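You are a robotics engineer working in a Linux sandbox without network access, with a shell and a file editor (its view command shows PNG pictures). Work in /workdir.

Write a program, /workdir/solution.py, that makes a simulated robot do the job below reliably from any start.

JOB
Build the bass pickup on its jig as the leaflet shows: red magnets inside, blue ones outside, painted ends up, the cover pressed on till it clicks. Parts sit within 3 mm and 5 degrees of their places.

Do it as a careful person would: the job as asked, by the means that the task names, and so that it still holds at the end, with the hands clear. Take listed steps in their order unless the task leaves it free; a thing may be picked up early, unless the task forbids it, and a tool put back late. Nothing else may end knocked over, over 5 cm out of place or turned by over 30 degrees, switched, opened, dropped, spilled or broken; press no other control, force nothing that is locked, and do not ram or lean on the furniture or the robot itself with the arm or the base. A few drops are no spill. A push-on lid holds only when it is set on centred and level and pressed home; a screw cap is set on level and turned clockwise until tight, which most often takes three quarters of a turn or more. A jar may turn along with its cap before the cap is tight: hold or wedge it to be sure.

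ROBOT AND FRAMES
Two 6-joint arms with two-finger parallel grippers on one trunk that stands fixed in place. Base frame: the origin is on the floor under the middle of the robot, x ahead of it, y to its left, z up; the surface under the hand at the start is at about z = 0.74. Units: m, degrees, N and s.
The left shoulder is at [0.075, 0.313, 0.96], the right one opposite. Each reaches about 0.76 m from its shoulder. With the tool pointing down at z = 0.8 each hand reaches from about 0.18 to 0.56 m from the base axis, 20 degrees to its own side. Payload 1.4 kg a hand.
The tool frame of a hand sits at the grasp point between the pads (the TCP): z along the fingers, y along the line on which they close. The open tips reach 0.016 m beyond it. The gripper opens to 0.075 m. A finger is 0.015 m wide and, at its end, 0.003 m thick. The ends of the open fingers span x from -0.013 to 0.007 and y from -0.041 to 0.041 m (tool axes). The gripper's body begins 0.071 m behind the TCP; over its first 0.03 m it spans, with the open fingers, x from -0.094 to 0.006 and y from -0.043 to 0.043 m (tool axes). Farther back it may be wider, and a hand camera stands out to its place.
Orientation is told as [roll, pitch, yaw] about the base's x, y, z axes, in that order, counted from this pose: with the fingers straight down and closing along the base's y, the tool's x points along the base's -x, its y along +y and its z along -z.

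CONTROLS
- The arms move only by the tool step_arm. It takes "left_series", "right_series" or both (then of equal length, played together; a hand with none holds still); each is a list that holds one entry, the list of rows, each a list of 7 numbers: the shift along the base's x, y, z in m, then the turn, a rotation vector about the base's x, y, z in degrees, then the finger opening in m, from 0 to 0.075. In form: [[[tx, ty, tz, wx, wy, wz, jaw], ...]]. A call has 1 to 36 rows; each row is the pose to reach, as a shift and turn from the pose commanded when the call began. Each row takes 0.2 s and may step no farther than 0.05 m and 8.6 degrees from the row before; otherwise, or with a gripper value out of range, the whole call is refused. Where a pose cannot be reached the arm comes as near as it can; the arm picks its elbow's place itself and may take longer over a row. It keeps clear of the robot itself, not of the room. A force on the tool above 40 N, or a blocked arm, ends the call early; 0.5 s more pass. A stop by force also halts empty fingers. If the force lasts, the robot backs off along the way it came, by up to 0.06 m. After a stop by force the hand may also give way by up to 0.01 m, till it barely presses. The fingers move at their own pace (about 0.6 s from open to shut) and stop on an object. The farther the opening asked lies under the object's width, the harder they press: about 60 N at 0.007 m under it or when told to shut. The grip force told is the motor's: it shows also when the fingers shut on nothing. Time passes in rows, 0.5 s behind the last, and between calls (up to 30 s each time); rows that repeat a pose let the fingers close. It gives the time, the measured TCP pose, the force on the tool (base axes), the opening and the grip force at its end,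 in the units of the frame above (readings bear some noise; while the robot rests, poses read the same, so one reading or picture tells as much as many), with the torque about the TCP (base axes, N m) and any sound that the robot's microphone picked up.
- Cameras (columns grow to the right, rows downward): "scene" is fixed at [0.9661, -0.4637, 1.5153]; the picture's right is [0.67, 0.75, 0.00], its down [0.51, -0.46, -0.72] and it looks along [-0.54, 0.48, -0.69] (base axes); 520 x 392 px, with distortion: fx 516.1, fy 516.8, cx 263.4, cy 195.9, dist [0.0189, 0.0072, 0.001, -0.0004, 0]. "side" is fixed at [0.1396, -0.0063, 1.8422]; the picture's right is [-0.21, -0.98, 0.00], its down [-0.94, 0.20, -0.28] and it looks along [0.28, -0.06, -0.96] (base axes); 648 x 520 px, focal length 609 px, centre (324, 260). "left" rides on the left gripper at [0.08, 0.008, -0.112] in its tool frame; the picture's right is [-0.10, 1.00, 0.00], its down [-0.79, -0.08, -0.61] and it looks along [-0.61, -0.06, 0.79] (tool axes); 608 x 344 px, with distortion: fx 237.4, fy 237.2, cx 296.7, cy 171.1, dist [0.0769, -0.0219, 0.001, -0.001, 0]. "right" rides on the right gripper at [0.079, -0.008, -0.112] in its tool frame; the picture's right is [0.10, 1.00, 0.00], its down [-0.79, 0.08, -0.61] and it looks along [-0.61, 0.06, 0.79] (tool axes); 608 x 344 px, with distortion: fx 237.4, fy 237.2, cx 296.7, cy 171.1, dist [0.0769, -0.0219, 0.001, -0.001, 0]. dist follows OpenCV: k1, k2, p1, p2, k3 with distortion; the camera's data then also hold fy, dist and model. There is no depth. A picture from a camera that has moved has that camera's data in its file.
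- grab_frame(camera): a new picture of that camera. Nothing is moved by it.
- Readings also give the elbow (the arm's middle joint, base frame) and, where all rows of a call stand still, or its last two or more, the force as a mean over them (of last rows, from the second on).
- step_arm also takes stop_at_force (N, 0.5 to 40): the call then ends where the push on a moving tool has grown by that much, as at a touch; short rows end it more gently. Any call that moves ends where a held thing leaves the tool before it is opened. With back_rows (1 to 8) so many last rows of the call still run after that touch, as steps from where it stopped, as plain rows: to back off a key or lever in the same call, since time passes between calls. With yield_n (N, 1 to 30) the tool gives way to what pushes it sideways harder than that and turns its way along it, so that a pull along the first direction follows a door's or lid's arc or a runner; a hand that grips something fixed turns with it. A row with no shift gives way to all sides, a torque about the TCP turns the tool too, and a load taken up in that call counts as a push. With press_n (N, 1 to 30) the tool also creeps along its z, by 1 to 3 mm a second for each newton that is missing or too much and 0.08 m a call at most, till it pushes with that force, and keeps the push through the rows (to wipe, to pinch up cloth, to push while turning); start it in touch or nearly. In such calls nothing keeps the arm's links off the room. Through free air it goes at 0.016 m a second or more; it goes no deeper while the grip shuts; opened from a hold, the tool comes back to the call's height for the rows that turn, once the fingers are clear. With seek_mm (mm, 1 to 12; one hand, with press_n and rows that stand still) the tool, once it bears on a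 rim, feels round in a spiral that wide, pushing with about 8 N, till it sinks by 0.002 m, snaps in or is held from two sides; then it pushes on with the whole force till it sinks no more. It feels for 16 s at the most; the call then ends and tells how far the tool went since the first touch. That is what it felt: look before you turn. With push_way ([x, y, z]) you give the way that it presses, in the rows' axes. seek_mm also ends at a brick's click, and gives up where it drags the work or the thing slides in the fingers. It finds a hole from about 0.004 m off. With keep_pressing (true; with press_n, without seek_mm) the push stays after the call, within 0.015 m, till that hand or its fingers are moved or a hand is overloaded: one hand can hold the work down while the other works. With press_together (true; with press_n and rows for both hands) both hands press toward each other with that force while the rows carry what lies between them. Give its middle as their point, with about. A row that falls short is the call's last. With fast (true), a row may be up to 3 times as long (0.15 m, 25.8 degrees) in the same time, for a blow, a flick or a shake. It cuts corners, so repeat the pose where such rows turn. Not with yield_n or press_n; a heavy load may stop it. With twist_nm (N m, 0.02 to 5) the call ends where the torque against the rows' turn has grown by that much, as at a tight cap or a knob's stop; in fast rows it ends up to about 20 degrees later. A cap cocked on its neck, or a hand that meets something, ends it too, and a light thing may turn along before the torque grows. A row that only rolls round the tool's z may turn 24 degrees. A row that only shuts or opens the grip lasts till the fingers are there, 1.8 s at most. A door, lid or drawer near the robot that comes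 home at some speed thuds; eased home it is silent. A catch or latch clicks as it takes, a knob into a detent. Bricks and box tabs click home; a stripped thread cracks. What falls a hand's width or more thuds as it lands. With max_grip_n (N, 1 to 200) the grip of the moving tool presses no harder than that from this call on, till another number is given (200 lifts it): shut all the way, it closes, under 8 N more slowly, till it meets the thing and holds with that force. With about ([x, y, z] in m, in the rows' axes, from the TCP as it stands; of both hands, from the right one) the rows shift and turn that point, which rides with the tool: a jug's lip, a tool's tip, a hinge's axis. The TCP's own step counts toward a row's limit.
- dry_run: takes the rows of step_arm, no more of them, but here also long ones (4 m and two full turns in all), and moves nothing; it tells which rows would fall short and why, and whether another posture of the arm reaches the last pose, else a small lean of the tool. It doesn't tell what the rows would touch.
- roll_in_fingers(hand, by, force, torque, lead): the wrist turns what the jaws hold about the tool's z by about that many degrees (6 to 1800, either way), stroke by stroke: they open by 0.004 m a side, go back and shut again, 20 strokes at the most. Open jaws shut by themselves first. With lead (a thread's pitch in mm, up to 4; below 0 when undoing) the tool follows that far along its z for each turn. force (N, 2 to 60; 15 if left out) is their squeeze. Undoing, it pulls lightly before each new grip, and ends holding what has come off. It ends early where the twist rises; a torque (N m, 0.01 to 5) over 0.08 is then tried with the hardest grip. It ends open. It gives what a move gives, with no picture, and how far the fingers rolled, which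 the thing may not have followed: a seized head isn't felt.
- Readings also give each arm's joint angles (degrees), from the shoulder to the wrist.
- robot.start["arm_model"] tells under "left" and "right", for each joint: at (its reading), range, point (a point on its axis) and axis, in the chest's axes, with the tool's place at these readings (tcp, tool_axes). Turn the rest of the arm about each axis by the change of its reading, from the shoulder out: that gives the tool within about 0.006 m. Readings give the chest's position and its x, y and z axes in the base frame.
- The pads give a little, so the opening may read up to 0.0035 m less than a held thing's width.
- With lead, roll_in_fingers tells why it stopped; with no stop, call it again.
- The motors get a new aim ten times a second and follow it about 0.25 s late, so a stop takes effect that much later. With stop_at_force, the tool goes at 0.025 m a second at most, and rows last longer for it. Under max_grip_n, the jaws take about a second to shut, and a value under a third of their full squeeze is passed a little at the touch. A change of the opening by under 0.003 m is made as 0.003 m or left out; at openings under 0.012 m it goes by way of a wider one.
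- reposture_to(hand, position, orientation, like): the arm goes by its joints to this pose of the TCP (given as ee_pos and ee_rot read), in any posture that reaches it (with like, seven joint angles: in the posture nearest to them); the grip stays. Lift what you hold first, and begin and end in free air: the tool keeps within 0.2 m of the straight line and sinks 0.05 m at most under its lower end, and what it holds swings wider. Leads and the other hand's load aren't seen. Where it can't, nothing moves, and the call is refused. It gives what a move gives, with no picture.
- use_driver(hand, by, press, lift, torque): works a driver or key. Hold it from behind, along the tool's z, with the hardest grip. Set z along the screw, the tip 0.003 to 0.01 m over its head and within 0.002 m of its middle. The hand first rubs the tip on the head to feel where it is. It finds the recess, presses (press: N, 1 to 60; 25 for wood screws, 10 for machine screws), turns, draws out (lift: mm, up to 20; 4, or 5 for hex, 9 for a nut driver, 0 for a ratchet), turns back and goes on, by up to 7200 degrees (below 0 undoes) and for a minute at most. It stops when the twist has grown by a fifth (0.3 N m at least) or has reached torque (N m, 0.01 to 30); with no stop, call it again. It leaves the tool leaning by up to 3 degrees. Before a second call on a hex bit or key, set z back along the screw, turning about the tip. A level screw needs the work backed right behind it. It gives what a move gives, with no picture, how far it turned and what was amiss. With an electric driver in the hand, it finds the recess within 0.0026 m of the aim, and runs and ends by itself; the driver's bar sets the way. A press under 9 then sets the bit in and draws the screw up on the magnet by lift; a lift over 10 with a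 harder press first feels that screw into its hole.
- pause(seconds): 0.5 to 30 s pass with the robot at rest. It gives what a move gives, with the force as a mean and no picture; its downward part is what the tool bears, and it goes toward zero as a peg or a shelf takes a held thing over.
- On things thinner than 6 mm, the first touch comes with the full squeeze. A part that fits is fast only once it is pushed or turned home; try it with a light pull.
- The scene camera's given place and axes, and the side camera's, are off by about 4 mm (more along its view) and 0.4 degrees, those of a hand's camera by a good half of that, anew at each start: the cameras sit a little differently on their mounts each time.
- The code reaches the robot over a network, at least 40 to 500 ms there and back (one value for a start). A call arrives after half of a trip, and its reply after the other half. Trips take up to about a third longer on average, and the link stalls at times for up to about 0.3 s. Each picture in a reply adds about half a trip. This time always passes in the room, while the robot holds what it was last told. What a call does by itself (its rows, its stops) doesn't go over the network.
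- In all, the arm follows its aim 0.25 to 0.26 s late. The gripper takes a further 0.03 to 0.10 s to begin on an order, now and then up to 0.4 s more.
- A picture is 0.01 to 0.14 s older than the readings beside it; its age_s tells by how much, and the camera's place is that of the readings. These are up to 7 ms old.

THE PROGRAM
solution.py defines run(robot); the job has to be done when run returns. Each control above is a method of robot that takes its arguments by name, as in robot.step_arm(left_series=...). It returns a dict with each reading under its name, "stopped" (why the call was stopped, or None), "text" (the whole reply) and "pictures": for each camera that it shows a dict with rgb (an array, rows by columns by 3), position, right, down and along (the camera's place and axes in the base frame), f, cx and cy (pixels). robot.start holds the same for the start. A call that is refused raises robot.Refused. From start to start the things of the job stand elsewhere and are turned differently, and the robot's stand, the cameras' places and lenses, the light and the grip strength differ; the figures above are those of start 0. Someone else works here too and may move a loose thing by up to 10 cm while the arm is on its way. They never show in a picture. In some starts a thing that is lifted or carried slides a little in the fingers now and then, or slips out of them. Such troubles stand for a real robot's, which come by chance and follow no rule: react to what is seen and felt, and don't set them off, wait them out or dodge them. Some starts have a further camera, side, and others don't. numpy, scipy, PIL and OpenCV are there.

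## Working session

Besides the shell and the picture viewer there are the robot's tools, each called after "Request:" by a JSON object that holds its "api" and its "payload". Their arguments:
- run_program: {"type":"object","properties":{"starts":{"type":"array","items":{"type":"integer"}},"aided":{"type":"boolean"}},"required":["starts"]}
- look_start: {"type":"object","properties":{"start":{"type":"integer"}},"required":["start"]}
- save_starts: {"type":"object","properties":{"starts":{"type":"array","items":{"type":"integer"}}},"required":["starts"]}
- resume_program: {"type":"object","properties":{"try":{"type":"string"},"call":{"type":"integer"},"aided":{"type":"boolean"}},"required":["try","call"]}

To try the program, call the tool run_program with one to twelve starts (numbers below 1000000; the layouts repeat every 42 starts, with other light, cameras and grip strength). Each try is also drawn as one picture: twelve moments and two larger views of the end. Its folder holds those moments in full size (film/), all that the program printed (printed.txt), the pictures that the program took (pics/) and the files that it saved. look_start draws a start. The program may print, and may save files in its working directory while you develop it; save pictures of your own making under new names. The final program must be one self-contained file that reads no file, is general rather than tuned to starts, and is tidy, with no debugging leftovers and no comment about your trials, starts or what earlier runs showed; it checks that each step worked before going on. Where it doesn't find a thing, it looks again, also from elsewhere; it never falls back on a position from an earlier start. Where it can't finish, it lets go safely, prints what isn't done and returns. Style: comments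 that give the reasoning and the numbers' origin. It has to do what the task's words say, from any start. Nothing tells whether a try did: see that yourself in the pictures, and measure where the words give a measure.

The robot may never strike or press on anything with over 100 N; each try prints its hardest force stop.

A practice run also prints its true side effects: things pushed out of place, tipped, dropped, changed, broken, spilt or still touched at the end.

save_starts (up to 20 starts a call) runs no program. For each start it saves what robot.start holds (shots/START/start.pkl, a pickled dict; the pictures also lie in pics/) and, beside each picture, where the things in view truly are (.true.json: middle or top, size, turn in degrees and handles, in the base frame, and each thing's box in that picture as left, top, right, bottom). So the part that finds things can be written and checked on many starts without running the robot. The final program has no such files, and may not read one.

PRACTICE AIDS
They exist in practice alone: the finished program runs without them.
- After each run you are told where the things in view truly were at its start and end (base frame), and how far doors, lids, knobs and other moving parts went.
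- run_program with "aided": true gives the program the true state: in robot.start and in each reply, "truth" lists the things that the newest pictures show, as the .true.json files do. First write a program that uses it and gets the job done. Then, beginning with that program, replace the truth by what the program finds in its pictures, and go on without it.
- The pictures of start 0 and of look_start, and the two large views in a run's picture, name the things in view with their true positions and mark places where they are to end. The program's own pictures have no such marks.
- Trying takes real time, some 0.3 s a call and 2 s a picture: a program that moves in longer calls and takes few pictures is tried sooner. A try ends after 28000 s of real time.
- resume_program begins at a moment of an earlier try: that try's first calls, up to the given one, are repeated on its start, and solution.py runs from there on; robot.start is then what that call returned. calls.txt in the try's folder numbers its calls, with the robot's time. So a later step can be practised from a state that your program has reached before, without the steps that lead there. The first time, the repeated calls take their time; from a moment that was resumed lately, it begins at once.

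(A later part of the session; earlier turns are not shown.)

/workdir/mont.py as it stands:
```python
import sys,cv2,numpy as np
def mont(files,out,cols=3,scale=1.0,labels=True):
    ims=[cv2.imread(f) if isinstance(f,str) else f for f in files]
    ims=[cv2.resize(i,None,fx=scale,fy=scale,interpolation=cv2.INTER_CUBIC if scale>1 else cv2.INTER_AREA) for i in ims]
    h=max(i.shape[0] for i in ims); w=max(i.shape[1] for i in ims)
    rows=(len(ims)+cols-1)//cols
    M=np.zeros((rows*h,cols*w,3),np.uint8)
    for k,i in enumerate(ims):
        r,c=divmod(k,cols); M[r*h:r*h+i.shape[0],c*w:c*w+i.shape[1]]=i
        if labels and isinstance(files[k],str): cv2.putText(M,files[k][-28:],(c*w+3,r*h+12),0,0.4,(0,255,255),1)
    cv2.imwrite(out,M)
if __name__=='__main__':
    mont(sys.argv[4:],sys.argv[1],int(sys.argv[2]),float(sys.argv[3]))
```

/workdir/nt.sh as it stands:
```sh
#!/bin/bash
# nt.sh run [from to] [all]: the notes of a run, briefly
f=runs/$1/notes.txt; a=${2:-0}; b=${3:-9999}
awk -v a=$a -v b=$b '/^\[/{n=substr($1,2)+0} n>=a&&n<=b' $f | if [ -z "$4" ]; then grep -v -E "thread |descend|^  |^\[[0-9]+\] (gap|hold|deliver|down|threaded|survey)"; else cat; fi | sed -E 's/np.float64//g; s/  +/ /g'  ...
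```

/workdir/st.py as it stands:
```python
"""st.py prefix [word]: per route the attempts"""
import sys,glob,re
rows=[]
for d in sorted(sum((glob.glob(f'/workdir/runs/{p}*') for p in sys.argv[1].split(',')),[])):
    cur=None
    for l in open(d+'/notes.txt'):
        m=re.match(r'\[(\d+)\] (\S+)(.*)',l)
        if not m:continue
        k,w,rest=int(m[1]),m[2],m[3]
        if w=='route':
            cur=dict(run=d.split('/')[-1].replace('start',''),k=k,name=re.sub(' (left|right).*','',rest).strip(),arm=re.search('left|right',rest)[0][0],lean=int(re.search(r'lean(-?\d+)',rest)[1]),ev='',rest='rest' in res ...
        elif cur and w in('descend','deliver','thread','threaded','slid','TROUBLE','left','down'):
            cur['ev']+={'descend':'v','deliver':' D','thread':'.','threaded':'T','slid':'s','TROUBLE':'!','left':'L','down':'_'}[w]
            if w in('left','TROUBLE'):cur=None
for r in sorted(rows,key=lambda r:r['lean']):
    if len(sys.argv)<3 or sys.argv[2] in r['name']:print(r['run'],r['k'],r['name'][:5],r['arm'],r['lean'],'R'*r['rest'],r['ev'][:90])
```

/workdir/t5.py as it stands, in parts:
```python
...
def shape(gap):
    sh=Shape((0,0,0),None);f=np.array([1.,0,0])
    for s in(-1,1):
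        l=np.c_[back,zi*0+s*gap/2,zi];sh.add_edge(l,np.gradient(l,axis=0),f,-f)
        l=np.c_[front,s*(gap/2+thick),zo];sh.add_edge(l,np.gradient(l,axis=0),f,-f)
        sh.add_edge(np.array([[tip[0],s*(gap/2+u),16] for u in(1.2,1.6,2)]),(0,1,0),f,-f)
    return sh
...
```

Request:
{"api": "run_program", "payload": {"starts": [55,48,49,50,52,57,21,23,24,25,26,27]}}

```text
start 55: the program ran to its end; ended at 487 s after 266 calls; force stops 0; side effects: none; picture: runs/031_start55/film.png
truly, at the start (base frame, m): brass baseplate middle [0.399, 0.381, 0.758], turned -22.0 degrees; copper coil middle [0.399, -0.114, 0.758], turned -150.0 degrees; short magnet middle [0.438, -0.01, 0.752], turned -124.0 degrees; tall magnet middle [0.485, -0.016, 0.753], turned -92.0 degrees; tall magnet middle [0.466, -0.209, 0.753], turned -82.0 degrees; short magnet middle [0.44, -0.181, 0.756], turned -90.0 degrees; top plate middle [0.477, 0.312, 0.759], turned 0.0 degrees; pickup cover middle [0.383, 0.25, 0.756], turned 93.0 degrees; yellow patch lead middle [0.48, -0.409, 0.743]; yellow patch plug middle [0.46, -0.286, 0.747], turned 2.0 degrees; plate board middle [0.47, 0.315, 0.748], turned -90.0 degrees; pickup jig middle [0.47, 0.1, 0.753], turned -90.0 degrees; yellow patch plug middle [0.5, -0.286, 0.747], turned 2.0 degrees; blue patch lead middle [0.56, -0.409, 0.743]; blue patch plug middle [0.54, -0.286, 0.747], turned 2.0 degrees; pickup leaflet middle [0.634, 0.1, 0.883], turned -90.0 degrees
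truly, at the end (base frame, m): brass baseplate middle [0.47, 0.1, 0.763], turned -90.0 degrees; copper coil middle [0.469, 0.1, 0.768], turned -90.0 degrees; short magnet middle [0.469, 0.13, 0.773], turned 103.0 degrees; tall magnet middle [0.469, 0.11, 0.774], turned 105.0 degrees; tall magnet middle [0.469, 0.09, 0.774], turned 114.0 degrees; short magnet middle [0.469, 0.071, 0.773], turned 119.0 degrees; top plate middle [0.469, 0.1, 0.777], turned -90.0 degrees; pickup cover middle [0.47, 0.1, 0.771], turned 90.0 degrees; red patch plug middle [0.46, 0.485, 0.747], turned -178.0 degrees; plate board middle [0.47, 0.315, 0.748], turned -90.0 degrees; yellow patch lead middle [0.48, -0.409, 0.743]; yellow patch plug middle [0.46, -0.286, 0.747], turned 2.0 degrees; red patch plug middle [0.5, 0.485, 0.747], turned -178.0 degrees; yellow patch plug middle [0.5, -0.286, 0.747], turned 2.0 degrees; green patch plug middle [0.54, 0.485, 0.747], turned -178.0 degrees; red patch lead middle [0.481, 0.609, 0.743]
truly, parts that move: middle fret slides from 0 (shut) to 2 (open) mm: 0 at the start, 0 to 0 on the way, 0 at the end
The pickup is built and its cover has clicked.
cpu 60 s, calls 266, t 487.1

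start 48: the program ran to its end; ended at 1036 s after 624 calls; force stops 0; side effects: none; picture: runs/031_start48/film.png
truly, at the start (base frame, m): brass baseplate middle [0.449, 0.204, 0.764], turned 71.0 degrees; copper coil middle [0.526, -0.375, 0.759], turned -120.0 degrees; short magnet middle [0.378, -0.307, 0.752], turned 57.0 degrees; tall magnet middle [0.44, -0.249, 0.758], turned -90.0 degrees; tall magnet middle [0.457, -0.407, 0.753], turned 164.0 degrees; short magnet middle [0.396, -0.251, 0.752], turned -165.0 degrees; top plate middle [0.477, 0.112, 0.759], turned 0.0 degrees; pickup cover middle [0.396, 0.056, 0.76], turned -8.0 degrees; magnet board middle [0.47, -0.315, 0.746], turned -90.0 degrees; pickup jig middle [0.47, -0.1, 0.753], turned -90.0 degrees; plate board middle [0.47, 0.115, 0.748], turned -90.0 degrees; pickup leaflet middle [0.637, -0.083, 0.883], turned -89.0 degrees; yellow patch plug middle [0.46, -0.486, 0.747], turned 2.0 degrees; yellow patch plug middle [0.5, -0.486, 0.747], turned 2.0 degrees; red patch plug middle [0.46, 0.285, 0.747], turned -178.0 degrees; blue patch plug middle [0.54, -0.486, 0.747], turned 2.0 degrees
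truly, at the end (base frame, m): brass baseplate middle [0.469, -0.1, 0.763], turned 90.0 degrees; copper coil middle [0.469, -0.1, 0.768], turned -90.0 degrees; short magnet middle [0.469, -0.129, 0.773], turned 143.0 degrees; tall magnet middle [0.47, -0.11, 0.774], turned 0.0 degrees; tall magnet middle [0.469, -0.09, 0.774], turned -105.0 degrees; short magnet middle [0.47, -0.071, 0.773], turned -75.0 degrees; top plate middle [0.469, -0.1, 0.777], turned -90.0 degrees; pickup cover middle [0.469, -0.1, 0.771], turned 90.0 degrees; red patch lead middle [0.481, 0.409, 0.743]; red patch plug middle [0.46, 0.285, 0.747], turned -178.0 degrees; yellow patch plug middle [0.46, -0.486, 0.747], turned 2.0 degrees; magnet board middle [0.47, -0.315, 0.746], turned -90.0 degrees; red patch plug middle [0.5, 0.285, 0.747], turned -178.0 degrees; yellow patch plug middle [0.5, -0.486, 0.747], turned 2.0 degrees; green patch plug middle [0.54, 0.285, 0.747], turned -178.0 degrees; green patch lead middle [0.56, 0.409, 0.743]
truly, parts that move: middle fret slides from 0 (shut) to 2 (open) mm: 0 at the start, 0 to 0 on the way, 0 at the end
Setback: the cover does not go down
Setback: the cover does not go down
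The pickup is built and its cover has clicked.
cpu 107 s, calls 624, t 1035.5

start 49: the program ran to its end; ended at 971 s after 406 calls; force stops 0; side effects: none; picture: runs/031_start49/film.png
truly, at the start (base frame, m): brass baseplate middle [0.527, 0.341, 0.76], turned 6.0 degrees; copper coil middle [0.433, -0.11, 0.759], turned 16.0 degrees; short magnet middle [0.381, -0.169, 0.752], turned 75.0 degrees; tall magnet middle [0.385, -0.244, 0.753], turned 44.0 degrees; tall magnet middle [0.38, -0.062, 0.753], turned -8.0 degrees; short magnet middle [0.436, -0.259, 0.752], turned 150.0 degrees; top plate middle [0.454, 0.262, 0.759], turned -11.0 degrees; pickup cover middle [0.44, 0.193, 0.76], turned -11.0 degrees; magnet board middle [0.47, -0.165, 0.746], turned -90.0 degrees; pickup jig middle [0.47, 0.05, 0.753], turned -90.0 degrees; red patch plug middle [0.46, 0.435, 0.747], turned -178.0 degrees; pickup leaflet middle [0.629, 0.004, 0.883], turned -90.0 degrees; red patch lead middle [0.481, 0.559, 0.743]; yellow patch plug middle [0.46, -0.336, 0.747], turned 2.0 degrees; red patch plug middle [0.5, 0.435, 0.747], turned -178.0 degrees; yellow patch plug middle [0.5, -0.336, 0.747], turned 2.0 degrees
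truly, at the end (base frame, m): brass baseplate middle [0.47, 0.049, 0.763], turned -90.0 degrees; copper coil middle [0.469, 0.049, 0.768], turned 90.0 degrees; short magnet middle [0.469, 0.02, 0.773], turned 2.0 degrees; tall magnet middle [0.469, 0.059, 0.774], turned -30.0 degrees; tall magnet middle [0.469, 0.04, 0.774], turned -173.0 degrees; short magnet middle [0.469, 0.079, 0.773], turned 145.0 degrees; top plate middle [0.469, 0.049, 0.777], turned -90.0 degrees; pickup cover middle [0.47, 0.049, 0.771], turned -90.0 degrees; red patch plug middle [0.46, 0.435, 0.747], turned -178.0 degrees; yellow patch plug middle [0.46, -0.336, 0.747], turned 2.0 degrees; plate board middle [0.448, 0.266, 0.748], turned -101.0 degrees; yellow patch lead middle [0.48, -0.459, 0.743]; red patch plug middle [0.5, 0.435, 0.747], turned -178.0 degrees; yellow patch plug middle [0.5, -0.336, 0.747], turned 2.0 degrees; red patch lead middle [0.481, 0.559, 0.743]; green patch plug middle [0.54, 0.435, 0.747], turned -178.0 degrees
truly, parts that move: middle fret slides from 0 (shut) to 2 (open) mm: 0 at the start, 0 to 0 on the way, 0 at the end
Setback: the baseplate slipped out of the fingers
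Setback: the baseplate slipped out of the fingers
Setback: the fingers did not close on the blue magnet
The pickup is built and its cover has clicked.
cpu 122 s, calls 406, t 971.0

start 50: the program ran to its end; ended at 492 s after 260 calls; force stops 0; side effects: none; picture: runs/031_start50/film.png
truly, at the start (base frame, m): brass baseplate middle [0.377, 0.354, 0.755], turned 168.0 degrees; copper coil middle [0.454, -0.224, 0.759], turned 151.0 degrees; short magnet middle [0.444, -0.147, 0.756], turned -89.0 degrees; tall magnet middle [0.474, -0.07, 0.753], turned 26.0 degrees; tall magnet middle [0.512, -0.066, 0.753], turned -160.0 degrees; short magnet middle [0.377, -0.07, 0.752], turned 142.0 degrees; top plate middle [0.477, 0.262, 0.759], turned 0.0 degrees; pickup cover middle [0.477, 0.192, 0.76], turned 0.0 degrees; plate board middle [0.47, 0.265, 0.748], turned -90.0 degrees; yellow patch plug middle [0.46, -0.336, 0.747], turned 2.0 degrees; yellow patch lead middle [0.48, -0.459, 0.743]; pickup jig middle [0.47, 0.05, 0.753], turned -90.0 degrees; red patch plug middle [0.46, 0.435, 0.747], turned -178.0 degrees; yellow patch plug middle [0.5, -0.336, 0.747], turned 2.0 degrees; red patch plug middle [0.5, 0.435, 0.747], turned -178.0 degrees; blue patch plug middle [0.54, -0.336, 0.747], turned 2.0 degrees
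truly, at the end (base frame, m): brass baseplate middle [0.47, 0.05, 0.763], turned 90.0 degrees; copper coil middle [0.469, 0.049, 0.768], turned -90.0 degrees; short magnet middle [0.469, 0.078, 0.773], turned -28.0 degrees; tall magnet middle [0.469, 0.04, 0.774], turned 73.0 degrees; tall magnet middle [0.469, 0.059, 0.774], turned -161.0 degrees; short magnet middle [0.469, 0.02, 0.773], turned -17.0 degrees; top plate middle [0.47, 0.049, 0.777], turned -90.0 degrees; pickup cover middle [0.47, 0.05, 0.771], turned -90.0 degrees; red patch plug middle [0.46, 0.435, 0.747], turned -178.0 degrees; yellow patch plug middle [0.46, -0.336, 0.747], turned 2.0 degrees; red patch plug middle [0.5, 0.435, 0.747], turned -178.0 degrees; plate board middle [0.47, 0.265, 0.748], turned -90.0 degrees; yellow patch lead middle [0.48, -0.459, 0.743]; yellow patch plug middle [0.5, -0.336, 0.747], turned 2.0 degrees; red patch lead middle [0.481, 0.559, 0.743]; green patch plug middle [0.54, 0.435, 0.747], turned -178.0 degrees
truly, parts that move: middle fret slides from 0 (shut) to 2 (open) mm: 0 at the start, 0 to 0 on the way, 0 at the end
The pickup is built and its cover has clicked.
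cpu 60 s, calls 260, t 491.8

start 52: the program ran to its end; ended at 595 s after 302 calls; force stops 0; side effects: none; picture: runs/031_start52/film.png
truly, at the start (base frame, m): brass baseplate middle [0.401, 0.335, 0.757], turned -74.0 degrees; copper coil middle [0.375, -0.235, 0.747], turned -97.0 degrees; short magnet middle [0.44, -0.143, 0.756], turned -90.0 degrees; tall magnet middle [0.45, -0.07, 0.753], turned -88.0 degrees; tall magnet middle [0.416, -0.06, 0.753], turned 109.0 degrees; short magnet middle [0.388, -0.141, 0.752], turned -29.0 degrees; top plate middle [0.475, 0.259, 0.759], turned 1.0 degrees; pickup cover middle [0.422, 0.203, 0.76], turned -170.0 degrees; plate board middle [0.469, 0.262, 0.748], turned -89.0 degrees; yellow patch plug middle [0.46, -0.336, 0.747], turned 2.0 degrees; yellow patch lead middle [0.48, -0.459, 0.743]; red patch plug middle [0.46, 0.435, 0.747], turned -178.0 degrees; yellow patch plug middle [0.5, -0.336, 0.747], turned 2.0 degrees; red patch plug middle [0.5, 0.435, 0.747], turned -178.0 degrees; pickup jig middle [0.47, 0.05, 0.753], turned -90.0 degrees; blue patch plug middle [0.54, -0.336, 0.747], turned 2.0 degrees
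truly, at the end (base frame, m): brass baseplate middle [0.47, 0.049, 0.763], turned -90.0 degrees; copper coil middle [0.47, 0.049, 0.768], turned -90.0 degrees; short magnet middle [0.469, 0.02, 0.773], turned 150.0 degrees; tall magnet middle [0.47, 0.059, 0.774], turned 89.0 degrees; tall magnet middle [0.469, 0.04, 0.774], turned -88.0 degrees; short magnet middle [0.469, 0.078, 0.773], turned -151.0 degrees; top plate middle [0.469, 0.05, 0.777], turned -90.0 degrees; pickup cover middle [0.47, 0.049, 0.771], turned 90.0 degrees; yellow patch plug middle [0.46, -0.336, 0.747], turned 2.0 degrees; red patch plug middle [0.46, 0.435, 0.747], turned -178.0 degrees; yellow patch lead middle [0.48, -0.459, 0.743]; yellow patch plug middle [0.5, -0.336, 0.747], turned 2.0 degrees; red patch plug middle [0.5, 0.435, 0.747], turned -178.0 degrees; plate board middle [0.469, 0.262, 0.748], turned -89.0 degrees; red patch lead middle [0.481, 0.559, 0.743]; blue patch plug middle [0.54, -0.336, 0.747], turned 2.0 degrees
truly, parts that move: middle fret slides from 0 (shut) to 2 (open) mm: 0 at the start, 0 to 0 on the way, 0 at the end
The pickup is built and its cover has clicked.
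cpu 62 s, calls 302, t 594.8

start 57: the program ran to its end; ended at 690 s after 354 calls; force stops 0; side effects: none; picture: runs/031_start57/film.png
truly, at the start (base frame, m): brass baseplate middle [0.382, 0.312, 0.754], turned -90.0 degrees; copper coil middle [0.505, -0.165, 0.759], turned -90.0 degrees; short magnet middle [0.378, -0.107, 0.752], turned -50.0 degrees; tall magnet middle [0.485, -0.065, 0.753], turned 158.0 degrees; tall magnet middle [0.378, -0.248, 0.753], turned 49.0 degrees; short magnet middle [0.44, -0.231, 0.756], turned -90.0 degrees; top plate middle [0.477, 0.262, 0.759], turned 0.0 degrees; pickup cover middle [0.477, 0.192, 0.76], turned 0.0 degrees; plate board middle [0.47, 0.265, 0.748], turned -90.0 degrees; yellow patch plug middle [0.46, -0.335, 0.747], turned 2.0 degrees; yellow patch lead middle [0.48, -0.459, 0.743]; pickup jig middle [0.47, 0.05, 0.753], turned -90.0 degrees; yellow patch plug middle [0.5, -0.335, 0.747], turned 2.0 degrees; red patch plug middle [0.46, 0.435, 0.747], turned -178.0 degrees; blue patch plug middle [0.54, -0.335, 0.747], turned 2.0 degrees; red patch plug middle [0.5, 0.435, 0.747], turned -178.0 degrees
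truly, at the end (base frame, m): brass baseplate middle [0.47, 0.05, 0.763], turned -90.0 degrees; copper coil middle [0.47, 0.049, 0.768], turned -90.0 degrees; short magnet middle [0.47, 0.02, 0.773], turned 105.0 degrees; tall magnet middle [0.47, 0.039, 0.774], turned -165.0 degrees; tall magnet middle [0.47, 0.059, 0.774], turned -27.0 degrees; short magnet middle [0.47, 0.078, 0.773], turned -165.0 degrees; top plate middle [0.47, 0.049, 0.777], turned -90.0 degrees; pickup cover middle [0.47, 0.05, 0.771], turned -90.0 degrees; yellow patch plug middle [0.46, -0.335, 0.747], turned 2.0 degrees; red patch plug middle [0.46, 0.435, 0.747], turned -178.0 degrees; yellow patch lead middle [0.48, -0.459, 0.743]; yellow patch plug middle [0.5, -0.335, 0.747], turned 2.0 degrees; red patch plug middle [0.5, 0.435, 0.747], turned -178.0 degrees; plate board middle [0.47, 0.265, 0.748], turned -90.0 degrees; blue patch plug middle [0.54, -0.335, 0.747], turned 2.0 degrees; red patch lead middle [0.48, 0.559, 0.743]
truly, parts that move: middle fret slides from 0 (shut) to 2 (open) mm: 0 at the start, 0 to 0 on the way, 0 at the end
The pickup is built and its cover has clicked.
cpu 63 s, calls 354, t 690.0

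start 21: the program ran to its end; ended at 550 s after 290 calls; force stops 0; side effects: none; picture: runs/031_start21/film.png
truly, at the start (base frame, m): brass baseplate middle [0.46, 0.247, 0.764], turned 74.0 degrees; copper coil middle [0.476, -0.244, 0.759], turned 163.0 degrees; short magnet middle [0.391, -0.17, 0.752], turned -148.0 degrees; tall magnet middle [0.426, -0.36, 0.753], turned -177.0 degrees; tall magnet middle [0.456, -0.166, 0.753], turned 139.0 degrees; short magnet middle [0.393, -0.25, 0.752], turned -36.0 degrees; top plate middle [0.477, 0.162, 0.759], turned 0.0 degrees; pickup cover middle [0.477, 0.092, 0.76], turned 0.0 degrees; pickup jig middle [0.47, -0.05, 0.753], turned -90.0 degrees; plate board middle [0.47, 0.165, 0.748], turned -90.0 degrees; magnet board middle [0.47, -0.265, 0.746], turned -90.0 degrees; pickup leaflet middle [0.634, -0.05, 0.883], turned -90.0 degrees; red patch plug middle [0.46, 0.335, 0.747], turned -178.0 degrees; red patch plug middle [0.5, 0.335, 0.747], turned -178.0 degrees; green patch plug middle [0.54, 0.335, 0.747], turned -178.0 degrees; green patch plug middle [0.58, 0.335, 0.747], turned -178.0 degrees
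truly, at the end (base frame, m): brass baseplate middle [0.47, -0.05, 0.763], turned -90.0 degrees; copper coil middle [0.47, -0.05, 0.768], turned -90.0 degrees; short magnet middle [0.47, -0.079, 0.773], turned -58.0 degrees; tall magnet middle [0.47, -0.04, 0.774], turned 106.0 degrees; tall magnet middle [0.47, -0.06, 0.774], turned -114.0 degrees; short magnet middle [0.47, -0.021, 0.773], turned -105.0 degrees; top plate middle [0.47, -0.049, 0.777], turned -90.0 degrees; pickup cover middle [0.47, -0.05, 0.771], turned -90.0 degrees; yellow patch plug middle [0.46, -0.436, 0.747], turned 2.0 degrees; red patch plug middle [0.46, 0.335, 0.747], turned -178.0 degrees; red patch lead middle [0.481, 0.459, 0.743]; yellow patch plug middle [0.5, -0.436, 0.747], turned 2.0 degrees; red patch plug middle [0.5, 0.335, 0.747], turned -178.0 degrees; magnet board middle [0.47, -0.265, 0.746], turned -90.0 degrees; yellow patch lead middle [0.48, -0.559, 0.743]; blue patch plug middle [0.54, -0.436, 0.747], turned 2.0 degrees
truly, parts that move: middle fret slides from 0 (shut) to 2 (open) mm: 0 at the start, 0 to 0 on the way, 0 at the end
The pickup is built and its cover has clicked.
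cpu 63 s, calls 290, t 549.6

start 23: the program ran to its end; ended at 687 s after 395 calls; force stops 0; side effects: none; picture: runs/031_start23/film.png
truly, at the start (base frame, m): brass baseplate middle [0.402, 0.387, 0.76], turned 13.0 degrees; copper coil middle [0.378, -0.05, 0.754], turned -61.0 degrees; short magnet middle [0.393, -0.177, 0.752], turned 156.0 degrees; tall magnet middle [0.527, -0.023, 0.753], turned -80.0 degrees; tall magnet middle [0.477, -0.012, 0.753], turned 129.0 degrees; short magnet middle [0.389, -0.149, 0.752], turned 168.0 degrees; top plate middle [0.462, 0.312, 0.759], turned -1.0 degrees; pickup cover middle [0.407, 0.207, 0.756], turned -8.0 degrees; yellow patch lead middle [0.48, -0.409, 0.743]; yellow patch plug middle [0.46, -0.286, 0.747], turned 2.0 degrees; yellow patch plug middle [0.5, -0.286, 0.747], turned 2.0 degrees; plate board middle [0.456, 0.315, 0.748], turned -91.0 degrees; blue patch plug middle [0.54, -0.286, 0.747], turned 2.0 degrees; blue patch lead middle [0.56, -0.409, 0.743]; pickup jig middle [0.47, 0.1, 0.753], turned -90.0 degrees; blue patch plug middle [0.58, -0.286, 0.747], turned 2.0 degrees
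truly, at the end (base frame, m): brass baseplate middle [0.47, 0.1, 0.763], turned -90.0 degrees; copper coil middle [0.469, 0.1, 0.768], turned -90.0 degrees; short magnet middle [0.469, 0.072, 0.772], turned 79.0 degrees; tall magnet middle [0.469, 0.091, 0.774], turned -70.0 degrees; tall magnet middle [0.469, 0.111, 0.774], turned -167.0 degrees; short magnet middle [0.469, 0.13, 0.772], turned 165.0 degrees; top plate middle [0.469, 0.101, 0.777], turned -90.0 degrees; pickup cover middle [0.47, 0.1, 0.771], turned -90.0 degrees; yellow patch plug middle [0.46, -0.286, 0.747], turned 2.0 degrees; yellow patch lead middle [0.48, -0.409, 0.743]; plate board middle [0.456, 0.314, 0.748], turned -91.0 degrees; red patch plug middle [0.46, 0.485, 0.747], turned -178.0 degrees; yellow patch plug middle [0.5, -0.286, 0.747], turned 2.0 degrees; red patch plug middle [0.5, 0.485, 0.747], turned -178.0 degrees; blue patch plug middle [0.54, -0.286, 0.747], turned 2.0 degrees; blue patch lead middle [0.56, -0.409, 0.743]
truly, parts that move: middle fret slides from 0 (shut) to 2 (open) mm: 0 at the start, 0 to 0 on the way, 0 at the end
The pickup is built and its cover has clicked.
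cpu 71 s, calls 395, t 687.4

start 24: the program ran to its end; ended at 678 s after 316 calls; force stops 0; side effects: none; picture: runs/031_start24/film.png
truly, at the start (base frame, m): brass baseplate middle [0.489, 0.292, 0.763], turned 11.0 degrees; copper coil middle [0.548, -0.295, 0.759], turned 110.0 degrees; short magnet middle [0.431, -0.139, 0.752], turned -29.0 degrees; tall magnet middle [0.5, -0.111, 0.753], turned 55.0 degrees; tall magnet middle [0.49, -0.237, 0.758], turned -90.0 degrees; short magnet middle [0.434, -0.294, 0.752], turned -53.0 degrees; top plate middle [0.527, 0.212, 0.759], turned 0.0 degrees; pickup cover middle [0.527, 0.142, 0.76], turned 0.0 degrees; yellow patch plug middle [0.51, -0.386, 0.747], turned 2.0 degrees; yellow patch lead middle [0.53, -0.509, 0.743]; plate board middle [0.52, 0.215, 0.748], turned -90.0 degrees; yellow patch plug middle [0.55, -0.386, 0.747], turned 2.0 degrees; pickup jig middle [0.52, 0.0, 0.753], turned -90.0 degrees; blue patch plug middle [0.59, -0.386, 0.747], turned 2.0 degrees; red patch plug middle [0.51, 0.385, 0.747], turned -178.0 degrees; blue patch lead middle [0.61, -0.509, 0.743]
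truly, at the end (base frame, m): brass baseplate middle [0.52, -0.001, 0.763], turned -90.0 degrees; copper coil middle [0.52, -0.001, 0.768], turned -90.0 degrees; short magnet middle [0.52, -0.029, 0.773], turned 156.0 degrees; tall magnet middle [0.52, 0.01, 0.774], turned 74.0 degrees; tall magnet middle [0.52, -0.01, 0.774], turned 75.0 degrees; short magnet middle [0.519, 0.029, 0.773], turned -15.0 degrees; top plate middle [0.52, -0.001, 0.777], turned -90.0 degrees; pickup cover middle [0.52, -0.001, 0.771], turned -89.0 degrees; red patch plug middle [0.51, 0.385, 0.747], turned -178.0 degrees; yellow patch plug middle [0.51, -0.386, 0.747], turned 2.0 degrees; red patch plug middle [0.55, 0.385, 0.747], turned -178.0 degrees; red patch lead middle [0.531, 0.509, 0.743]; plate board middle [0.52, 0.215, 0.748], turned -90.0 degrees; yellow patch lead middle [0.53, -0.509, 0.743]; yellow patch plug middle [0.55, -0.386, 0.747], turned 2.0 degrees; green patch plug middle [0.59, 0.385, 0.747], turned -178.0 degrees
The pickup is built and its cover has clicked.
cpu 62 s, calls 316, t 677.6

start 25: the program ran to its end; ended at 623 s after 292 calls; force stops 0; side effects: none; picture: runs/031_start25/film.png
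truly, at the start (base frame, m): brass baseplate middle [0.523, 0.235, 0.764], turned 16.0 degrees; copper coil middle [0.511, -0.223, 0.759], turned 119.0 degrees; short magnet middle [0.567, -0.17, 0.752], turned -84.0 degrees; tall magnet middle [0.431, -0.251, 0.753], turned -2.0 degrees; tall magnet middle [0.578, -0.356, 0.753], turned -66.0 degrees; short magnet middle [0.49, -0.331, 0.756], turned -90.0 degrees; top plate middle [0.517, 0.143, 0.759], turned 0.0 degrees; pickup cover middle [0.517, 0.073, 0.76], turned 0.0 degrees; red patch plug middle [0.51, 0.335, 0.747], turned -178.0 degrees; red patch lead middle [0.531, 0.459, 0.743]; yellow patch plug middle [0.51, -0.436, 0.747], turned 2.0 degrees; yellow patch lead middle [0.53, -0.559, 0.743]; red patch plug middle [0.55, 0.335, 0.747], turned -178.0 degrees; yellow patch plug middle [0.55, -0.436, 0.747], turned 2.0 degrees; green patch plug middle [0.59, 0.335, 0.747], turned -178.0 degrees; green patch lead middle [0.61, 0.459, 0.743]
truly, at the end (base frame, m): brass baseplate middle [0.52, -0.05, 0.763], turned -90.0 degrees; copper coil middle [0.519, -0.05, 0.768], turned -90.0 degrees; short magnet middle [0.52, -0.021, 0.773], turned -46.0 degrees; tall magnet middle [0.519, -0.06, 0.774], turned 134.0 degrees; tall magnet middle [0.519, -0.041, 0.774], turned 117.0 degrees; short magnet middle [0.52, -0.079, 0.773], turned 45.0 degrees; top plate middle [0.519, -0.05, 0.777], turned -90.0 degrees; pickup cover middle [0.52, -0.05, 0.771], turned 89.0 degrees; red patch plug middle [0.51, 0.335, 0.747], turned -178.0 degrees; yellow patch plug middle [0.51, -0.436, 0.747], turned 2.0 degrees; red patch lead middle [0.531, 0.459, 0.743]; red patch plug middle [0.55, 0.335, 0.747], turned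 -178.0 degrees; yellow patch plug middle [0.55, -0.436, 0.747], turned 2.0 degrees; magnet board middle [0.52, -0.265, 0.746], turned -90.0 degrees; yellow patch lead middle [0.53, -0.559, 0.743]; green patch plug middle [0.59, 0.335, 0.747], turned -178.0 degrees
truly, parts that move: middle fret slides from 0 (shut) to 2 (open) mm: 0 at the start, 0 to 0 on the way, 0 at the end
The pickup is built and its cover has clicked.
cpu 59 s, calls 292, t 622.8

start 26: the program ran to its end; ended at 468 s after 259 calls; force stops 0; side effects: none; picture: runs/031_start26/film.png
truly, at the start (base frame, m): brass baseplate middle [0.477, 0.284, 0.764], turned 0.0 degrees; copper coil middle [0.464, -0.201, 0.759], turned -15.0 degrees; short magnet middle [0.376, -0.236, 0.752], turned 0.0 degrees; tall magnet middle [0.467, -0.117, 0.753], turned -119.0 degrees; tall magnet middle [0.382, -0.205, 0.753], turned 75.0 degrees; short magnet middle [0.407, -0.119, 0.752], turned -108.0 degrees; top plate middle [0.477, 0.212, 0.759], turned 0.0 degrees; pickup cover middle [0.387, 0.143, 0.759], turned -179.0 degrees; plate board middle [0.47, 0.215, 0.748], turned -90.0 degrees; magnet board middle [0.47, -0.215, 0.746], turned -90.0 degrees; pickup jig middle [0.47, 0.0, 0.753], turned -90.0 degrees; red patch plug middle [0.46, 0.385, 0.747], turned -178.0 degrees; yellow patch plug middle [0.46, -0.386, 0.747], turned 2.0 degrees; red patch plug middle [0.5, 0.385, 0.747], turned -178.0 degrees; yellow patch plug middle [0.5, -0.386, 0.747], turned 2.0 degrees; pickup leaflet middle [0.634, 0.0, 0.883], turned -90.0 degrees
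truly, at the end (base frame, m): brass baseplate middle [0.47, -0.001, 0.763], turned -90.0 degrees; copper coil middle [0.47, -0.001, 0.768], turned 90.0 degrees; short magnet middle [0.47, 0.029, 0.773], turned -74.0 degrees; tall magnet middle [0.47, -0.011, 0.774], turned -45.0 degrees; tall magnet middle [0.47, 0.009, 0.774], turned 0.0 degrees; short magnet middle [0.47, -0.03, 0.773], turned 25.0 degrees; top plate middle [0.47, -0.001, 0.777], turned -90.0 degrees; pickup cover middle [0.47, -0.001, 0.771], turned 90.0 degrees; red patch plug middle [0.46, 0.385, 0.747], turned -178.0 degrees; yellow patch plug middle [0.46, -0.386, 0.747], turned 2.0 degrees; red patch plug middle [0.5, 0.385, 0.747], turned -178.0 degrees; yellow patch plug middle [0.5, -0.386, 0.747], turned 2.0 degrees; red patch lead middle [0.481, 0.509, 0.743]; yellow patch lead middle [0.48, -0.509, 0.743]; plate board middle [0.47, 0.215, 0.748], turned -90.0 degrees; green patch plug middle [0.54, 0.385, 0.747], turned -178.0 degrees
truly, parts that move: middle fret slides from 0 (shut) to 2 (open) mm: 0 at the start, 0 to 0 on the way, 0 at the end
The pickup is built and its cover has clicked.
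cpu 59 s, calls 259, t 467.6

start 27: the program ran to its end; ended at 595 s after 285 calls; force stops 0; side effects: none; picture: runs/031_start27/film.png
truly, at the start (base frame, m): brass baseplate middle [0.463, 0.402, 0.76], turned -142.0 degrees; copper coil middle [0.583, -0.186, 0.759], turned -107.0 degrees; short magnet middle [0.532, -0.016, 0.752], turned 168.0 degrees; tall magnet middle [0.428, -0.011, 0.753], turned 20.0 degrees; tall magnet middle [0.435, -0.204, 0.753], turned -50.0 degrees; short magnet middle [0.432, -0.133, 0.752], turned 153.0 degrees; top plate middle [0.527, 0.312, 0.759], turned 0.0 degrees; pickup cover middle [0.527, 0.242, 0.76], turned 0.0 degrees; plate board middle [0.52, 0.315, 0.748], turned -90.0 degrees; pickup jig middle [0.52, 0.1, 0.753], turned -90.0 degrees; yellow patch lead middle [0.53, -0.409, 0.743]; yellow patch plug middle [0.51, -0.286, 0.747], turned 2.0 degrees; red patch plug middle [0.51, 0.485, 0.747], turned -178.0 degrees; yellow patch plug middle [0.55, -0.286, 0.747], turned 2.0 degrees; red patch plug middle [0.55, 0.485, 0.747], turned -178.0 degrees; pickup leaflet middle [0.684, 0.1, 0.883], turned -90.0 degrees
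truly, at the end (base frame, m): brass baseplate middle [0.52, 0.1, 0.763], turned 90.0 degrees; copper coil middle [0.52, 0.099, 0.768], turned -90.0 degrees; short magnet middle [0.52, 0.07, 0.773], turned 45.0 degrees; tall magnet middle [0.52, 0.09, 0.774], turned -146.0 degrees; tall magnet middle [0.52, 0.11, 0.774], turned 24.0 degrees; short magnet middle [0.519, 0.129, 0.773], turned 45.0 degrees; top plate middle [0.52, 0.1, 0.777], turned -90.0 degrees; pickup cover middle [0.52, 0.1, 0.771], turned -90.0 degrees; red patch plug middle [0.51, 0.485, 0.747], turned -178.0 degrees; plate board middle [0.523, 0.31, 0.748], turned -91.0 degrees; yellow patch plug middle [0.51, -0.286, 0.747], turned 2.0 degrees; yellow patch lead middle [0.53, -0.409, 0.743]; red patch plug middle [0.55, 0.485, 0.747], turned -178.0 degrees; yellow patch plug middle [0.55, -0.286, 0.747], turned 2.0 degrees; green patch plug middle [0.59, 0.485, 0.747], turned -178.0 degrees; red patch lead middle [0.531, 0.609, 0.743]
truly, parts that move: middle fret slides from 0 (shut) to 2 (open) mm: 0 at the start, 0 to 0 on the way, 0 at the end
The pickup is built and its cover has clicked.
cpu 70 s, calls 285, t 595.0
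```

```bash
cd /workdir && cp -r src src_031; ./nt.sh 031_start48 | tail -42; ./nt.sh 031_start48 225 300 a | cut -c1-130
```

```text
[15] route baseplate left c3.7 lean-24 x-18 z1.1 yaw-108
[31] missed
[47] left baseplate 1.27 0.27 0.46
[47] route coil right c0.0 lean-0 x-10 z3.0 yaw60
[81] left coil 0.78 0.15 0.48
[81] route blue magnet right c0.0 lean4 x-0 z12.5 yaw1
[107] left blue magnet 0.17 -0.56 0.45
[107] route red magnet right c0.0 lean4 x-0 z15.5 yaw1
[130] missed
[146] left red magnet 0.21 -0.84 0.35
[146] route red magnet right c0.0 lean4 x-0 z15.5 yaw0
[176] left red magnet 0.32 -0.91 0.54
[176] route blue magnet right c0.1 lean-0 x0 z12.5 yaw0
[210] left blue magnet 0.09 0.20 0.18
[210] route top plate left c4.1 lean-28 x-10 z1.5 yaw1
[238] left top plate 1.10 -0.03 1.07
[238] route cover right c0.9 lean-4 x-10 z10.5 yaw-7
[356] missed
[370] TROUBLE the cover does not go down
[381] left cover [329.72 -39.89 740.04]
[395] route cover right c1.9 lean-0 x-2 z14.0 yaw0
[482] missed
[515] TROUBLE the cover does not go down
[526] left cover [331.07 -38.47 739.97]
[540] route cover right c4.0 lean4 x-2 z14.5 yaw0
[590] missed
[608] left cover 0.47 1.35 0.35
[608] press right 75 -4.00 2.30
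[615] pushed 4 [-3.9, -0.7, 5.4] ((0.0), (24.935173420844976)) [-2.23 -0.67 19.73]
[616] pushed 10 [-2.6, -1.5, 11.6] ((0.0), (44.51444205394123)) [-2.22 -0.29 19.42]
[617] !! None | ['heard: snap']
[617] pushed 15 [-2.9, -1.1, 16.7] ((0.0), (60.71962976469938)) [-3.03 -0.49 17.83]
[623] left cover 0.42 0.25 0.25
[225] thread [-0.43 0.55 6.06 0.20 0.03 -0.10] [ 0.00 0.76 0.00 -0.50 -0.19 0.19]
[227] thread [ 0.72 1.90 4.64 0.47 -0.27 -0.10] [ 0.00 0.55 0.00 0.03 -0.19 0.18]
[229] thread [ 0.69 1.23 3.95 0.38 -0.30 -0.19] [ 0.00 0.47 0.00 -0.03 -0.06 0.23]
[231] thread [-1.34 -1.14 -6.18 -0.39 0.30 -0.16] [ 0.00 0.06 0.00 -0.46 -0.07 0.21]
[231] threaded
[233] down 1.27 4.04 0.01
[238] left top plate 1.10 -0.03 1.07
[238] route cover right c0.9 lean-4 x-10 z10.5 yaw-7
[246] descend cover [-0.81 -1.42 -1.18] -1.50
[247] gap 36.40
[249] hold [0.29 0.02 0.67 0.11 0.04 0.17]
[249] deliver 0.91 3 0.00
[253] thread [-0.89 -0.72 5.15 -0.32 -0.07 -0.06] [ 0.00 0.72 0.00 -0.42 -0.33 -0.05]
[255] thread [ 0.33 -1.15 5.04 -0.43 -0.40 0.01] [ 0.00 0.71 0.00 -0.23 -0.08 0.02]
[257] thread [-0.75 -1.04 4.75 -0.38 -0.24 -0.05] [ 0.00 0.67 0.00 -0.32 -0.34 -0.04]
[259] thread [-0.40 -1.85 4.88 -0.55 -0.38 -0.06] [ 0.00 0.68 0.00 -0.14 -0.37 -0.05]
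[261] thread [ 0.53 -2.26 5.62 -0.59 -0.57 -0.04] [ 0.00 0.79 0.00 -0.05 -0.18 -0.04]
[263] thread [-1.20 1.19 -3.78 0.48 0.07 0.02] [ 0.00 -0.01 0.00 -0.34 -0.15 0.02]
[263] threaded
[265] down 1.12 13.79 0.00
[267] down 1.16 13.96 0.00
[268] deliver 0.92 3 0.00
[272] thread [ 1.03 -2.52 3.49 -0.34 -0.42 0.18] [ 0.00 0.52 0.00 0.21 -0.07 0.18]
[274] thread [ 0.76 -2.03 3.34 -0.29 -0.30 0.14] [ 0.00 0.50 0.00 0.11 -0.07 0.15]
[276] thread [ 0.44 -1.29 2.44 -0.18 -0.32 0.16] [ 0.00 0.38 0.00 0.02 -0.05 0.16]
[278] thread [-0.98 1.25 -2.15 0.44 0.07 0.19] [ 0.00 -0.01 0.00 -0.35 -0.07 0.19]
[280] thread [-0.99 1.94 -3.99 0.69 0.01 -0.12] [ 0.00 -0.01 0.00 -0.45 0.00 -0.12]
[280] threaded
[282] down 2.06 13.86 0.01
[284] down 2.13 14.11 0.01
[285] deliver 0.90 3 0.00
[289] thread [ 0.18 -1.06 4.71 0.18 -0.22 -0.10] [ 0.00 0.67 0.00 -0.20 -0.12 -0.10]
[291] thread [-0.18 -1.26 4.83 0.22 -0.28 -0.17] [ 0.00 0.68 0.00 -0.20 -0.25 -0.17]
[293] thread [ 0.44 -1.00 4.87 0.24 -0.46 -0.14] [ 0.00 0.69 0.00 -0.20 -0.05 -0.14]
[295] thread [ 0.31 -0.71 3.19 0.22 -0.45 -0.10] [ 0.00 0.47 0.00 -0.14 -0.04 -0.10]
[297] thread [ 0.36 -0.83 2.37 0.17 -0.42 -0.10] [ 0.00 0.37 0.00 -0.04 -0.04 -0.10]
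[299] thread [-0.96 1.44 -3.79 0.88 0.05 -0.06] [ 0.00 -0.01 0.00 -0.36 -0.06 -0.06]
[299] threaded
```

```bash
cd /workdir && ./nt.sh 031_start49; python3 st.py 030,031 | awk '{print}' | grep -E "D.*D|!" | head -70
```

```text
[15] route baseplate left c0.4 lean-8 x-10 z-1.0 yaw6
[29] !! stopped in row 7 (left hand): the held thing left the tool; the commanded pose is now the measured one | []
[29] TROUBLE the baseplate slipped out of the fingers
[50] left baseplate 28.38 -0.17 0.86
[50] route baseplate left c4.3 lean-8 x-18 z1.4 yaw-89
[64] !! stopped in row 6 (left hand): the held thing left the tool; the commanded pose is now the measured one | []
[64] TROUBLE the baseplate slipped out of the fingers
[85] left baseplate 28.14 -0.08 0.57
[85] route baseplate left c5.2 lean-0 x-2 z0.4 yaw-89
[115] left baseplate 0.79 -0.00 0.45
[115] route coil right c1.1 lean-20 x-10 z5.6 yaw16
[143] left coil 0.22 -0.56 0.82
[143] route red magnet left c0.0 lean4 x-0 z15.5 yaw30
[173] left red magnet 0.38 -0.79 0.70
[173] route blue magnet right c0.1 lean8 x-1 z12.5 yaw0
[205] left blue magnet 0.53 -0.55 0.83
[205] route red magnet right c0.6 lean20 x-2 z15.8 yaw0
[230] missed
[252] left red magnet 0.29 -0.39 0.39
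[252] route blue magnet right c5.5 lean-24 x2 z12.9 yaw60
[259] TROUBLE the fingers did not close on the blue magnet
[276] route blue magnet right c3.3 lean-36 x1 z5.2 yaw37 ->rest [352.00 -2.00]
[302] left blue magnet [345.57 4.89 739.80]
[302] route blue magnet left c1.0 lean-0 x0 z12.5 yaw-0
[334] left blue magnet 0.33 -0.75 0.37
[334] route top plate left c0.0 lean-0 x-10 z-2.0 yaw-11
[362] left top plate 0.64 -0.23 0.46
[362] route cover left c1.0 lean-0 x-10 z14.0 yaw-11
[388] left cover 0.34 1.35 0.12
[388] press left 24.10 -4.00 0.10
[395] pushed 4 [-0.4, 0.6, 6.4] ((0.0), (27.574973728365038)) [-3.26 0.45 20.01]
[396] pushed 10 [-0.4, 0.1, 11.8] ((0.0), (49.66763846467978)) [-3.22 -0.04 18.71]
[397] pushed 15 [-2.3, 0.9, 17.4] ((0.0), (67.95037153691972)) [-3.40 -0.29 17.91]
[398] pushed 20 [-1.1, 0.8, 22.9] ((0.0), (86.1410615130246)) [-3.36 -0.79 16.62]
[399] !! None | ['heard: snap']
[399] pushed 24 [-0.2, 0.6, 25.7] ((0.0), (100.53196409024723)) [-4.42 -1.73 15.08]
[405] left cover 0.02 0.04 0.26
030_45 46 coil r -44  vv D..... D..T_L
030_104 166 blue  r -32  v D.... D....TL
030_104 203 red m l -32  vs D...... D.......TL
031_25 221 cover r -32  v D........ D......T__L
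030_18 15 basep l -28  vv Ds.... D.T__L
030_104 96 red m l -24  vs D....... D.......... D.....T_L
030_73 295 top p l -24  v D.... D.... D.....T_L
031_24 245 cover l -24  v D.... D.... D......T__L
031_48 15 basep l -24  v D. D....TL
031_49 252 blue  r -24  v!
030_18 55 coil r -20  v D...... D..... D......TL
030_19 199 top p l -20  v D.... D.....TL
031_24 15 basep l -20  v Ds. D....TL
031_57 62 coil r -20  v D.... D....T_L
030_17 212 cover l -16  v D...T__ D....T__L
031_21 15 basep l -16  v D.... D......TL
031_27 241 cover l -8  v D.....T__ D...T__L
031_49 15 basep l -8  v D!
031_49 50 basep l -8  vv!
030_13 114 coil l -4  !
031_48 238 cover r -4  v D......T__ D.....T__ D......T__ D......T__ D......T__ D...... D...T__!
030_13 47 coil l 0  !
030_13 137 coil l 0  !
030_16 229 cover l 0  v D........ D....T_L
031_48 395 cover r 0  v D......T__ D....T__ D...T__ D.....T__ D..... D...T__ D......T__!
031_57 245 cover l 0  v D....T__ D.....T__ D....T__ D.....T__ D...T_L
030_13 68 coil l 4  !
030_13 91 coil l 4  !
030_13 183 coil l 4  !
031_23 244 cover l 4  v D...T__ D.....T__ D.....T__ D....T__ D.....T__ D.....T__L
031_48 107 red m r 4  v D...... D....TL
031_48 540 cover r 4  v D......T__ D......... D....T_L
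030_18 142 red m r 8  v D....... D........TL
030_104 15 basep l 12  v D..... D.......T__L
030_13 160 coil l 16  !
030_18 225 red m r 20  v D........ D....T_L
030_64 65 coil l 20  vv!
030_73 15 basep l 20  vvvv D. D...T_L
031_49 205 red m r 20  v D....... D......T_L
030_45 274 blue  l 28  !
031_23 123 red m l 28  v D....... D.....T_L
030_45 88 blue  r 32  vv D...... D...... D...... D....T_L
030_45 203 red m l 36  vv D.... D.....T_L
```

```bash
cd /workdir && for r in 030_start17 031_start27 031_start57 031_start23 031_start48 030_start16 031_start25 031_start24; do echo == $r; awk '/route cover/{f=1} f' runs/$r/notes.txt | awk '/thread /{last=$0} /threaded|missed/{print last, $2} /down/{print "      ",$0}' | sed -E 's/ +/ /g; s/\] \[.*\]/]/' | cut -c1-100 | paste -sd' ' | sed -E 's/\[[0-9]+\] thread /\n/g; s/\[[0-9]+\] //g'; done; ./nt.sh 031_start49 252 260 a; ./nt.sh 030_start45 270 280 a | head
```

```text
== 030_start17

[-1.21 -1.65 -4.18 -0.41 0.77 0.21] threaded  down 1.45 13.00 0.01  down 1.42 13.24 0.00 
[-0.72 -1.25 -3.54 -0.75 0.40 -0.10] threaded  down 1.88 12.82 0.02  down 1.30 4.95 0.01
== 031_start27

[-0.49 -1.51 -4.20 -0.62 0.03 0.03] threaded  down 0.71 13.26 0.01  down 1.25 13.61 0.01 
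[-0.49 -1.06 -4.29 -0.48 -0.38 0.03] threaded  down 0.51 13.01 0.01  down 0.32 0.17 0.01
== 031_start57

[-1.00 -0.58 -3.45 -0.33 0.30 -0.16] threaded  down 1.12 13.98 0.01  down 1.01 14.10 0.01 
[-0.12 -1.32 -4.05 -0.37 0.01 0.30] threaded  down 0.94 13.85 0.00  down 0.93 14.00 0.01 
[-1.04 -0.94 -3.64 -0.57 0.39 0.15] threaded  down 0.63 13.48 0.01  down 0.70 13.63 0.01 
[-0.25 -0.91 -3.98 -0.12 0.20 -0.02] threaded  down 1.20 13.25 0.01  down 1.23 13.53 0.01 
[-0.47 -1.96 -3.74 -0.92 0.04 0.33] threaded  down 1.61 4.10 0.01
== 031_start23

[-1.24 -1.28 -3.92 -0.22 0.45 -0.38] threaded  down 1.72 13.25 0.01  down 1.76 13.36 0.01 
[-0.35 -1.11 -4.55 -0.48 -0.18 -0.01] threaded  down 1.18 13.34 0.01  down 1.15 13.48 0.01 
[-1.63 -1.32 -4.19 -0.78 0.31 0.43] threaded  down 1.23 13.18 0.00  down 1.26 13.47 0.00 
[-0.78 -1.31 -3.49 -0.60 0.49 -0.22] threaded  down 1.80 13.05 0.01  down 1.88 13.28 0.01 
[-0.87 -1.44 -4.35 -0.75 0.25 0.05] threaded  down 1.07 12.96 0.00  down 1.14 13.36 0.00 
[-0.97 -1.38 -4.16 -0.74 0.30 -0.15] threaded  down 1.92 12.75 0.01  down 1.98 12.97 0.01 
[-1.13 -1.66 -4.47 -0.27 0.45 0.07] threaded  down 0.39 1.12 0.01
== 031_start48

[-1.20 1.19 -3.78 0.48 0.07 0.02] threaded  down 1.12 13.79 0.00  down 1.16 13.96 0.00 
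[-0.99 1.94 -3.99 0.69 0.01 -0.12] threaded  down 2.06 13.86 0.01  down 2.13 14.11 0.01 
[-0.96 1.44 -3.79 0.88 0.05 -0.06] threaded  down 0.83 13.89 0.01  down 1.00 14.04 0.01 
[-0.31 1.73 -4.09 0.50 -0.18 -0.16] threaded  down 1.96 13.71 0.01  down 2.00 13.97 0.01 
[-0.90 1.26 -3.78 1.05 0.14 -0.13] threaded  down 1.65 13.89 0.00  down 1.98 14.10 0.00 
[ 0.23 0.87 -0.50 0.35 -0.18 -0.07] missed 
[-0.74 1.89 -4.02 0.49 0.13 -0.02] threaded  down 1.86 13.63 0.01  down 1.89 13.97 0.01  TROUBLE the cover does not go down  down [329.80 -40.01 740.90] 0.08 
[-0.98 1.20 -4.13 0.54 0.38 0.12] threaded  down 1.28 13.19 0.01  down 1.41 13.37 0.01 
[-1.04 1.38 -4.16 0.58 0.17 -0.02] threaded  down 1.43 13.28 0.00  down 1.68 13.53 0.00 
[-1.26 1.29 -3.83 0.66 0.50 -0.04] threaded  down 0.99 13.38 0.01  down 1.18 13.65 0.01 
[ 0.01 0.80 -2.86 0.19 -0.06 -0.05] threaded  down 1.43 13.53 0.01  down 1.40 13.68 0.01 
[-0.04 -0.55 -0.93 -0.18 -0.41 -0.28] missed 
[-0.95 1.60 -3.94 0.53 0.44 -0.04] threaded  down 1.33 13.40 0.01  down 1.36 13.57 0.01 
[-1.12 1.91 -4.46 0.81 -0.11 -0.24] threaded  down 2.06 13.29 0.01  down 2.06 13.42 0.01  TROUBLE the cover does not go down  down [331.25 -38.86 741.24] 0.29 
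[-0.77 1.98 -4.00 0.57 0.63 -0.30] threaded  down 2.03 12.95 0.01  down 2.02 13.20 0.01 
[ 0.01 0.03 -0.76 0.03 -0.48 -0.01] missed 
[-1.17 0.95 -3.82 0.76 0.48 -0.10] threaded  down 0.34 3.06 0.00
== 030_start16

[ 0.83 -0.09 -0.72 0.02 0.05 0.12] missed 
[ 0.16 -1.78 -9.53 -0.64 0.25 0.00] threaded  down 0.61 2.07 0.01
== 031_start25

[ 0.09 -0.29 -0.87 0.53 -0.07 0.04] missed 
[-0.71 0.72 -7.31 0.73 -3.36 -0.21] threaded  down 0.69 11.92 0.03  down 2.60 3.32 0.02
== 031_start24

[ 0.14 -1.81 -1.26 -0.39 0.22 -0.19] missed 
[-0.25 -1.15 -1.37 -0.50 0.15 0.00] missed 
[-1.22 -1.59 -4.96 -0.68 0.19 0.14] threaded  down 1.24 12.83 0.01  down 0.44 0.40 0.01
[252] left red magnet 0.29 -0.39 0.39
[252] route blue magnet right c5.5 lean-24 x2 z12.9 yaw60
[258] descend blue magnet [-1.66 0.93 0.45] 1.90
[259] gap 0.00
[259] TROUBLE the fingers did not close on the blue magnet
[274] left blue magnet [391.74 -0.75 739.50]
[274] route blue magnet left c1.5 lean28 x-2 z13.0 yaw45
[278] TROUBLE the blue magnet is not where it was
```

```bash
cd /workdir && cat fc.py | head -30; ls runs/031_start49/fits | awk '$1>"250" && $1<"280"' | tr '\n' ' '
```

```text
"""fc.py run cols zoom call:x0,y0,x1,y1 ... -> v/m.png (crops of the annotated pictures; box in raw pixels)"""
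import sys,glob,cv2
from mont import mont
d=sorted(glob.glob(f'/workdir/runs/{sys.argv[1]}*'))[0];ims=[];z=float(sys.argv[3]);box=None
for a in sys.argv[4:]:
    k=a.split(':')[0];box=list(map(int,a.split(':')[1].split(','))) if ':' in a else box
    k=str(min(int(f[-7:-4]) for f in glob.glob(d+'/fits/*') if int(f[-7:-4])>=int(k)));im=cv2.imread(f'{d}/fits/{int(k):03d}.jpg')
    if box:im=im[2*box[1]:2*box[3],2*box[0]:2*box[2]]
    im=cv2.resize(im,None,fx=z/2,fy=z/2,interpolation=cv2.INTER_CUBIC if z>2 else cv2.INTER_AREA);cv2.putText(im,k,(2,im.shape[0]-4),0,.45,(0,255,255),1);ims.append(im)
mont(ims,'v/m.png',int(sys.argv[2]),1)
252.jpg 254.jpg 256.jpg 258.jpg 264.jpg 266.jpg 268.jpg 272.jpg 274.jpg 276.jpg 
```

```bash
cd /workdir && python3 fc.py 031_start49 3 2.5 254:220,60,400,200 256 258 && cp v/m.png v/a.png && python3 fc.py 030_start45 2 2.5 274:200,40,420,200 278 && python3 -c "
import cv2,numpy as np
a=cv2.imread('v/a.png');b=cv2.imread('v/m.png');w=max(a.shape[1],b.shape[1])
cv2.imwrite('v/m.png',np.vstack([np.pad(x,((0,0),(0,w-x.shape[1]),(0,0))) for x in (a,b)]))"
```

```text
(no output)
```

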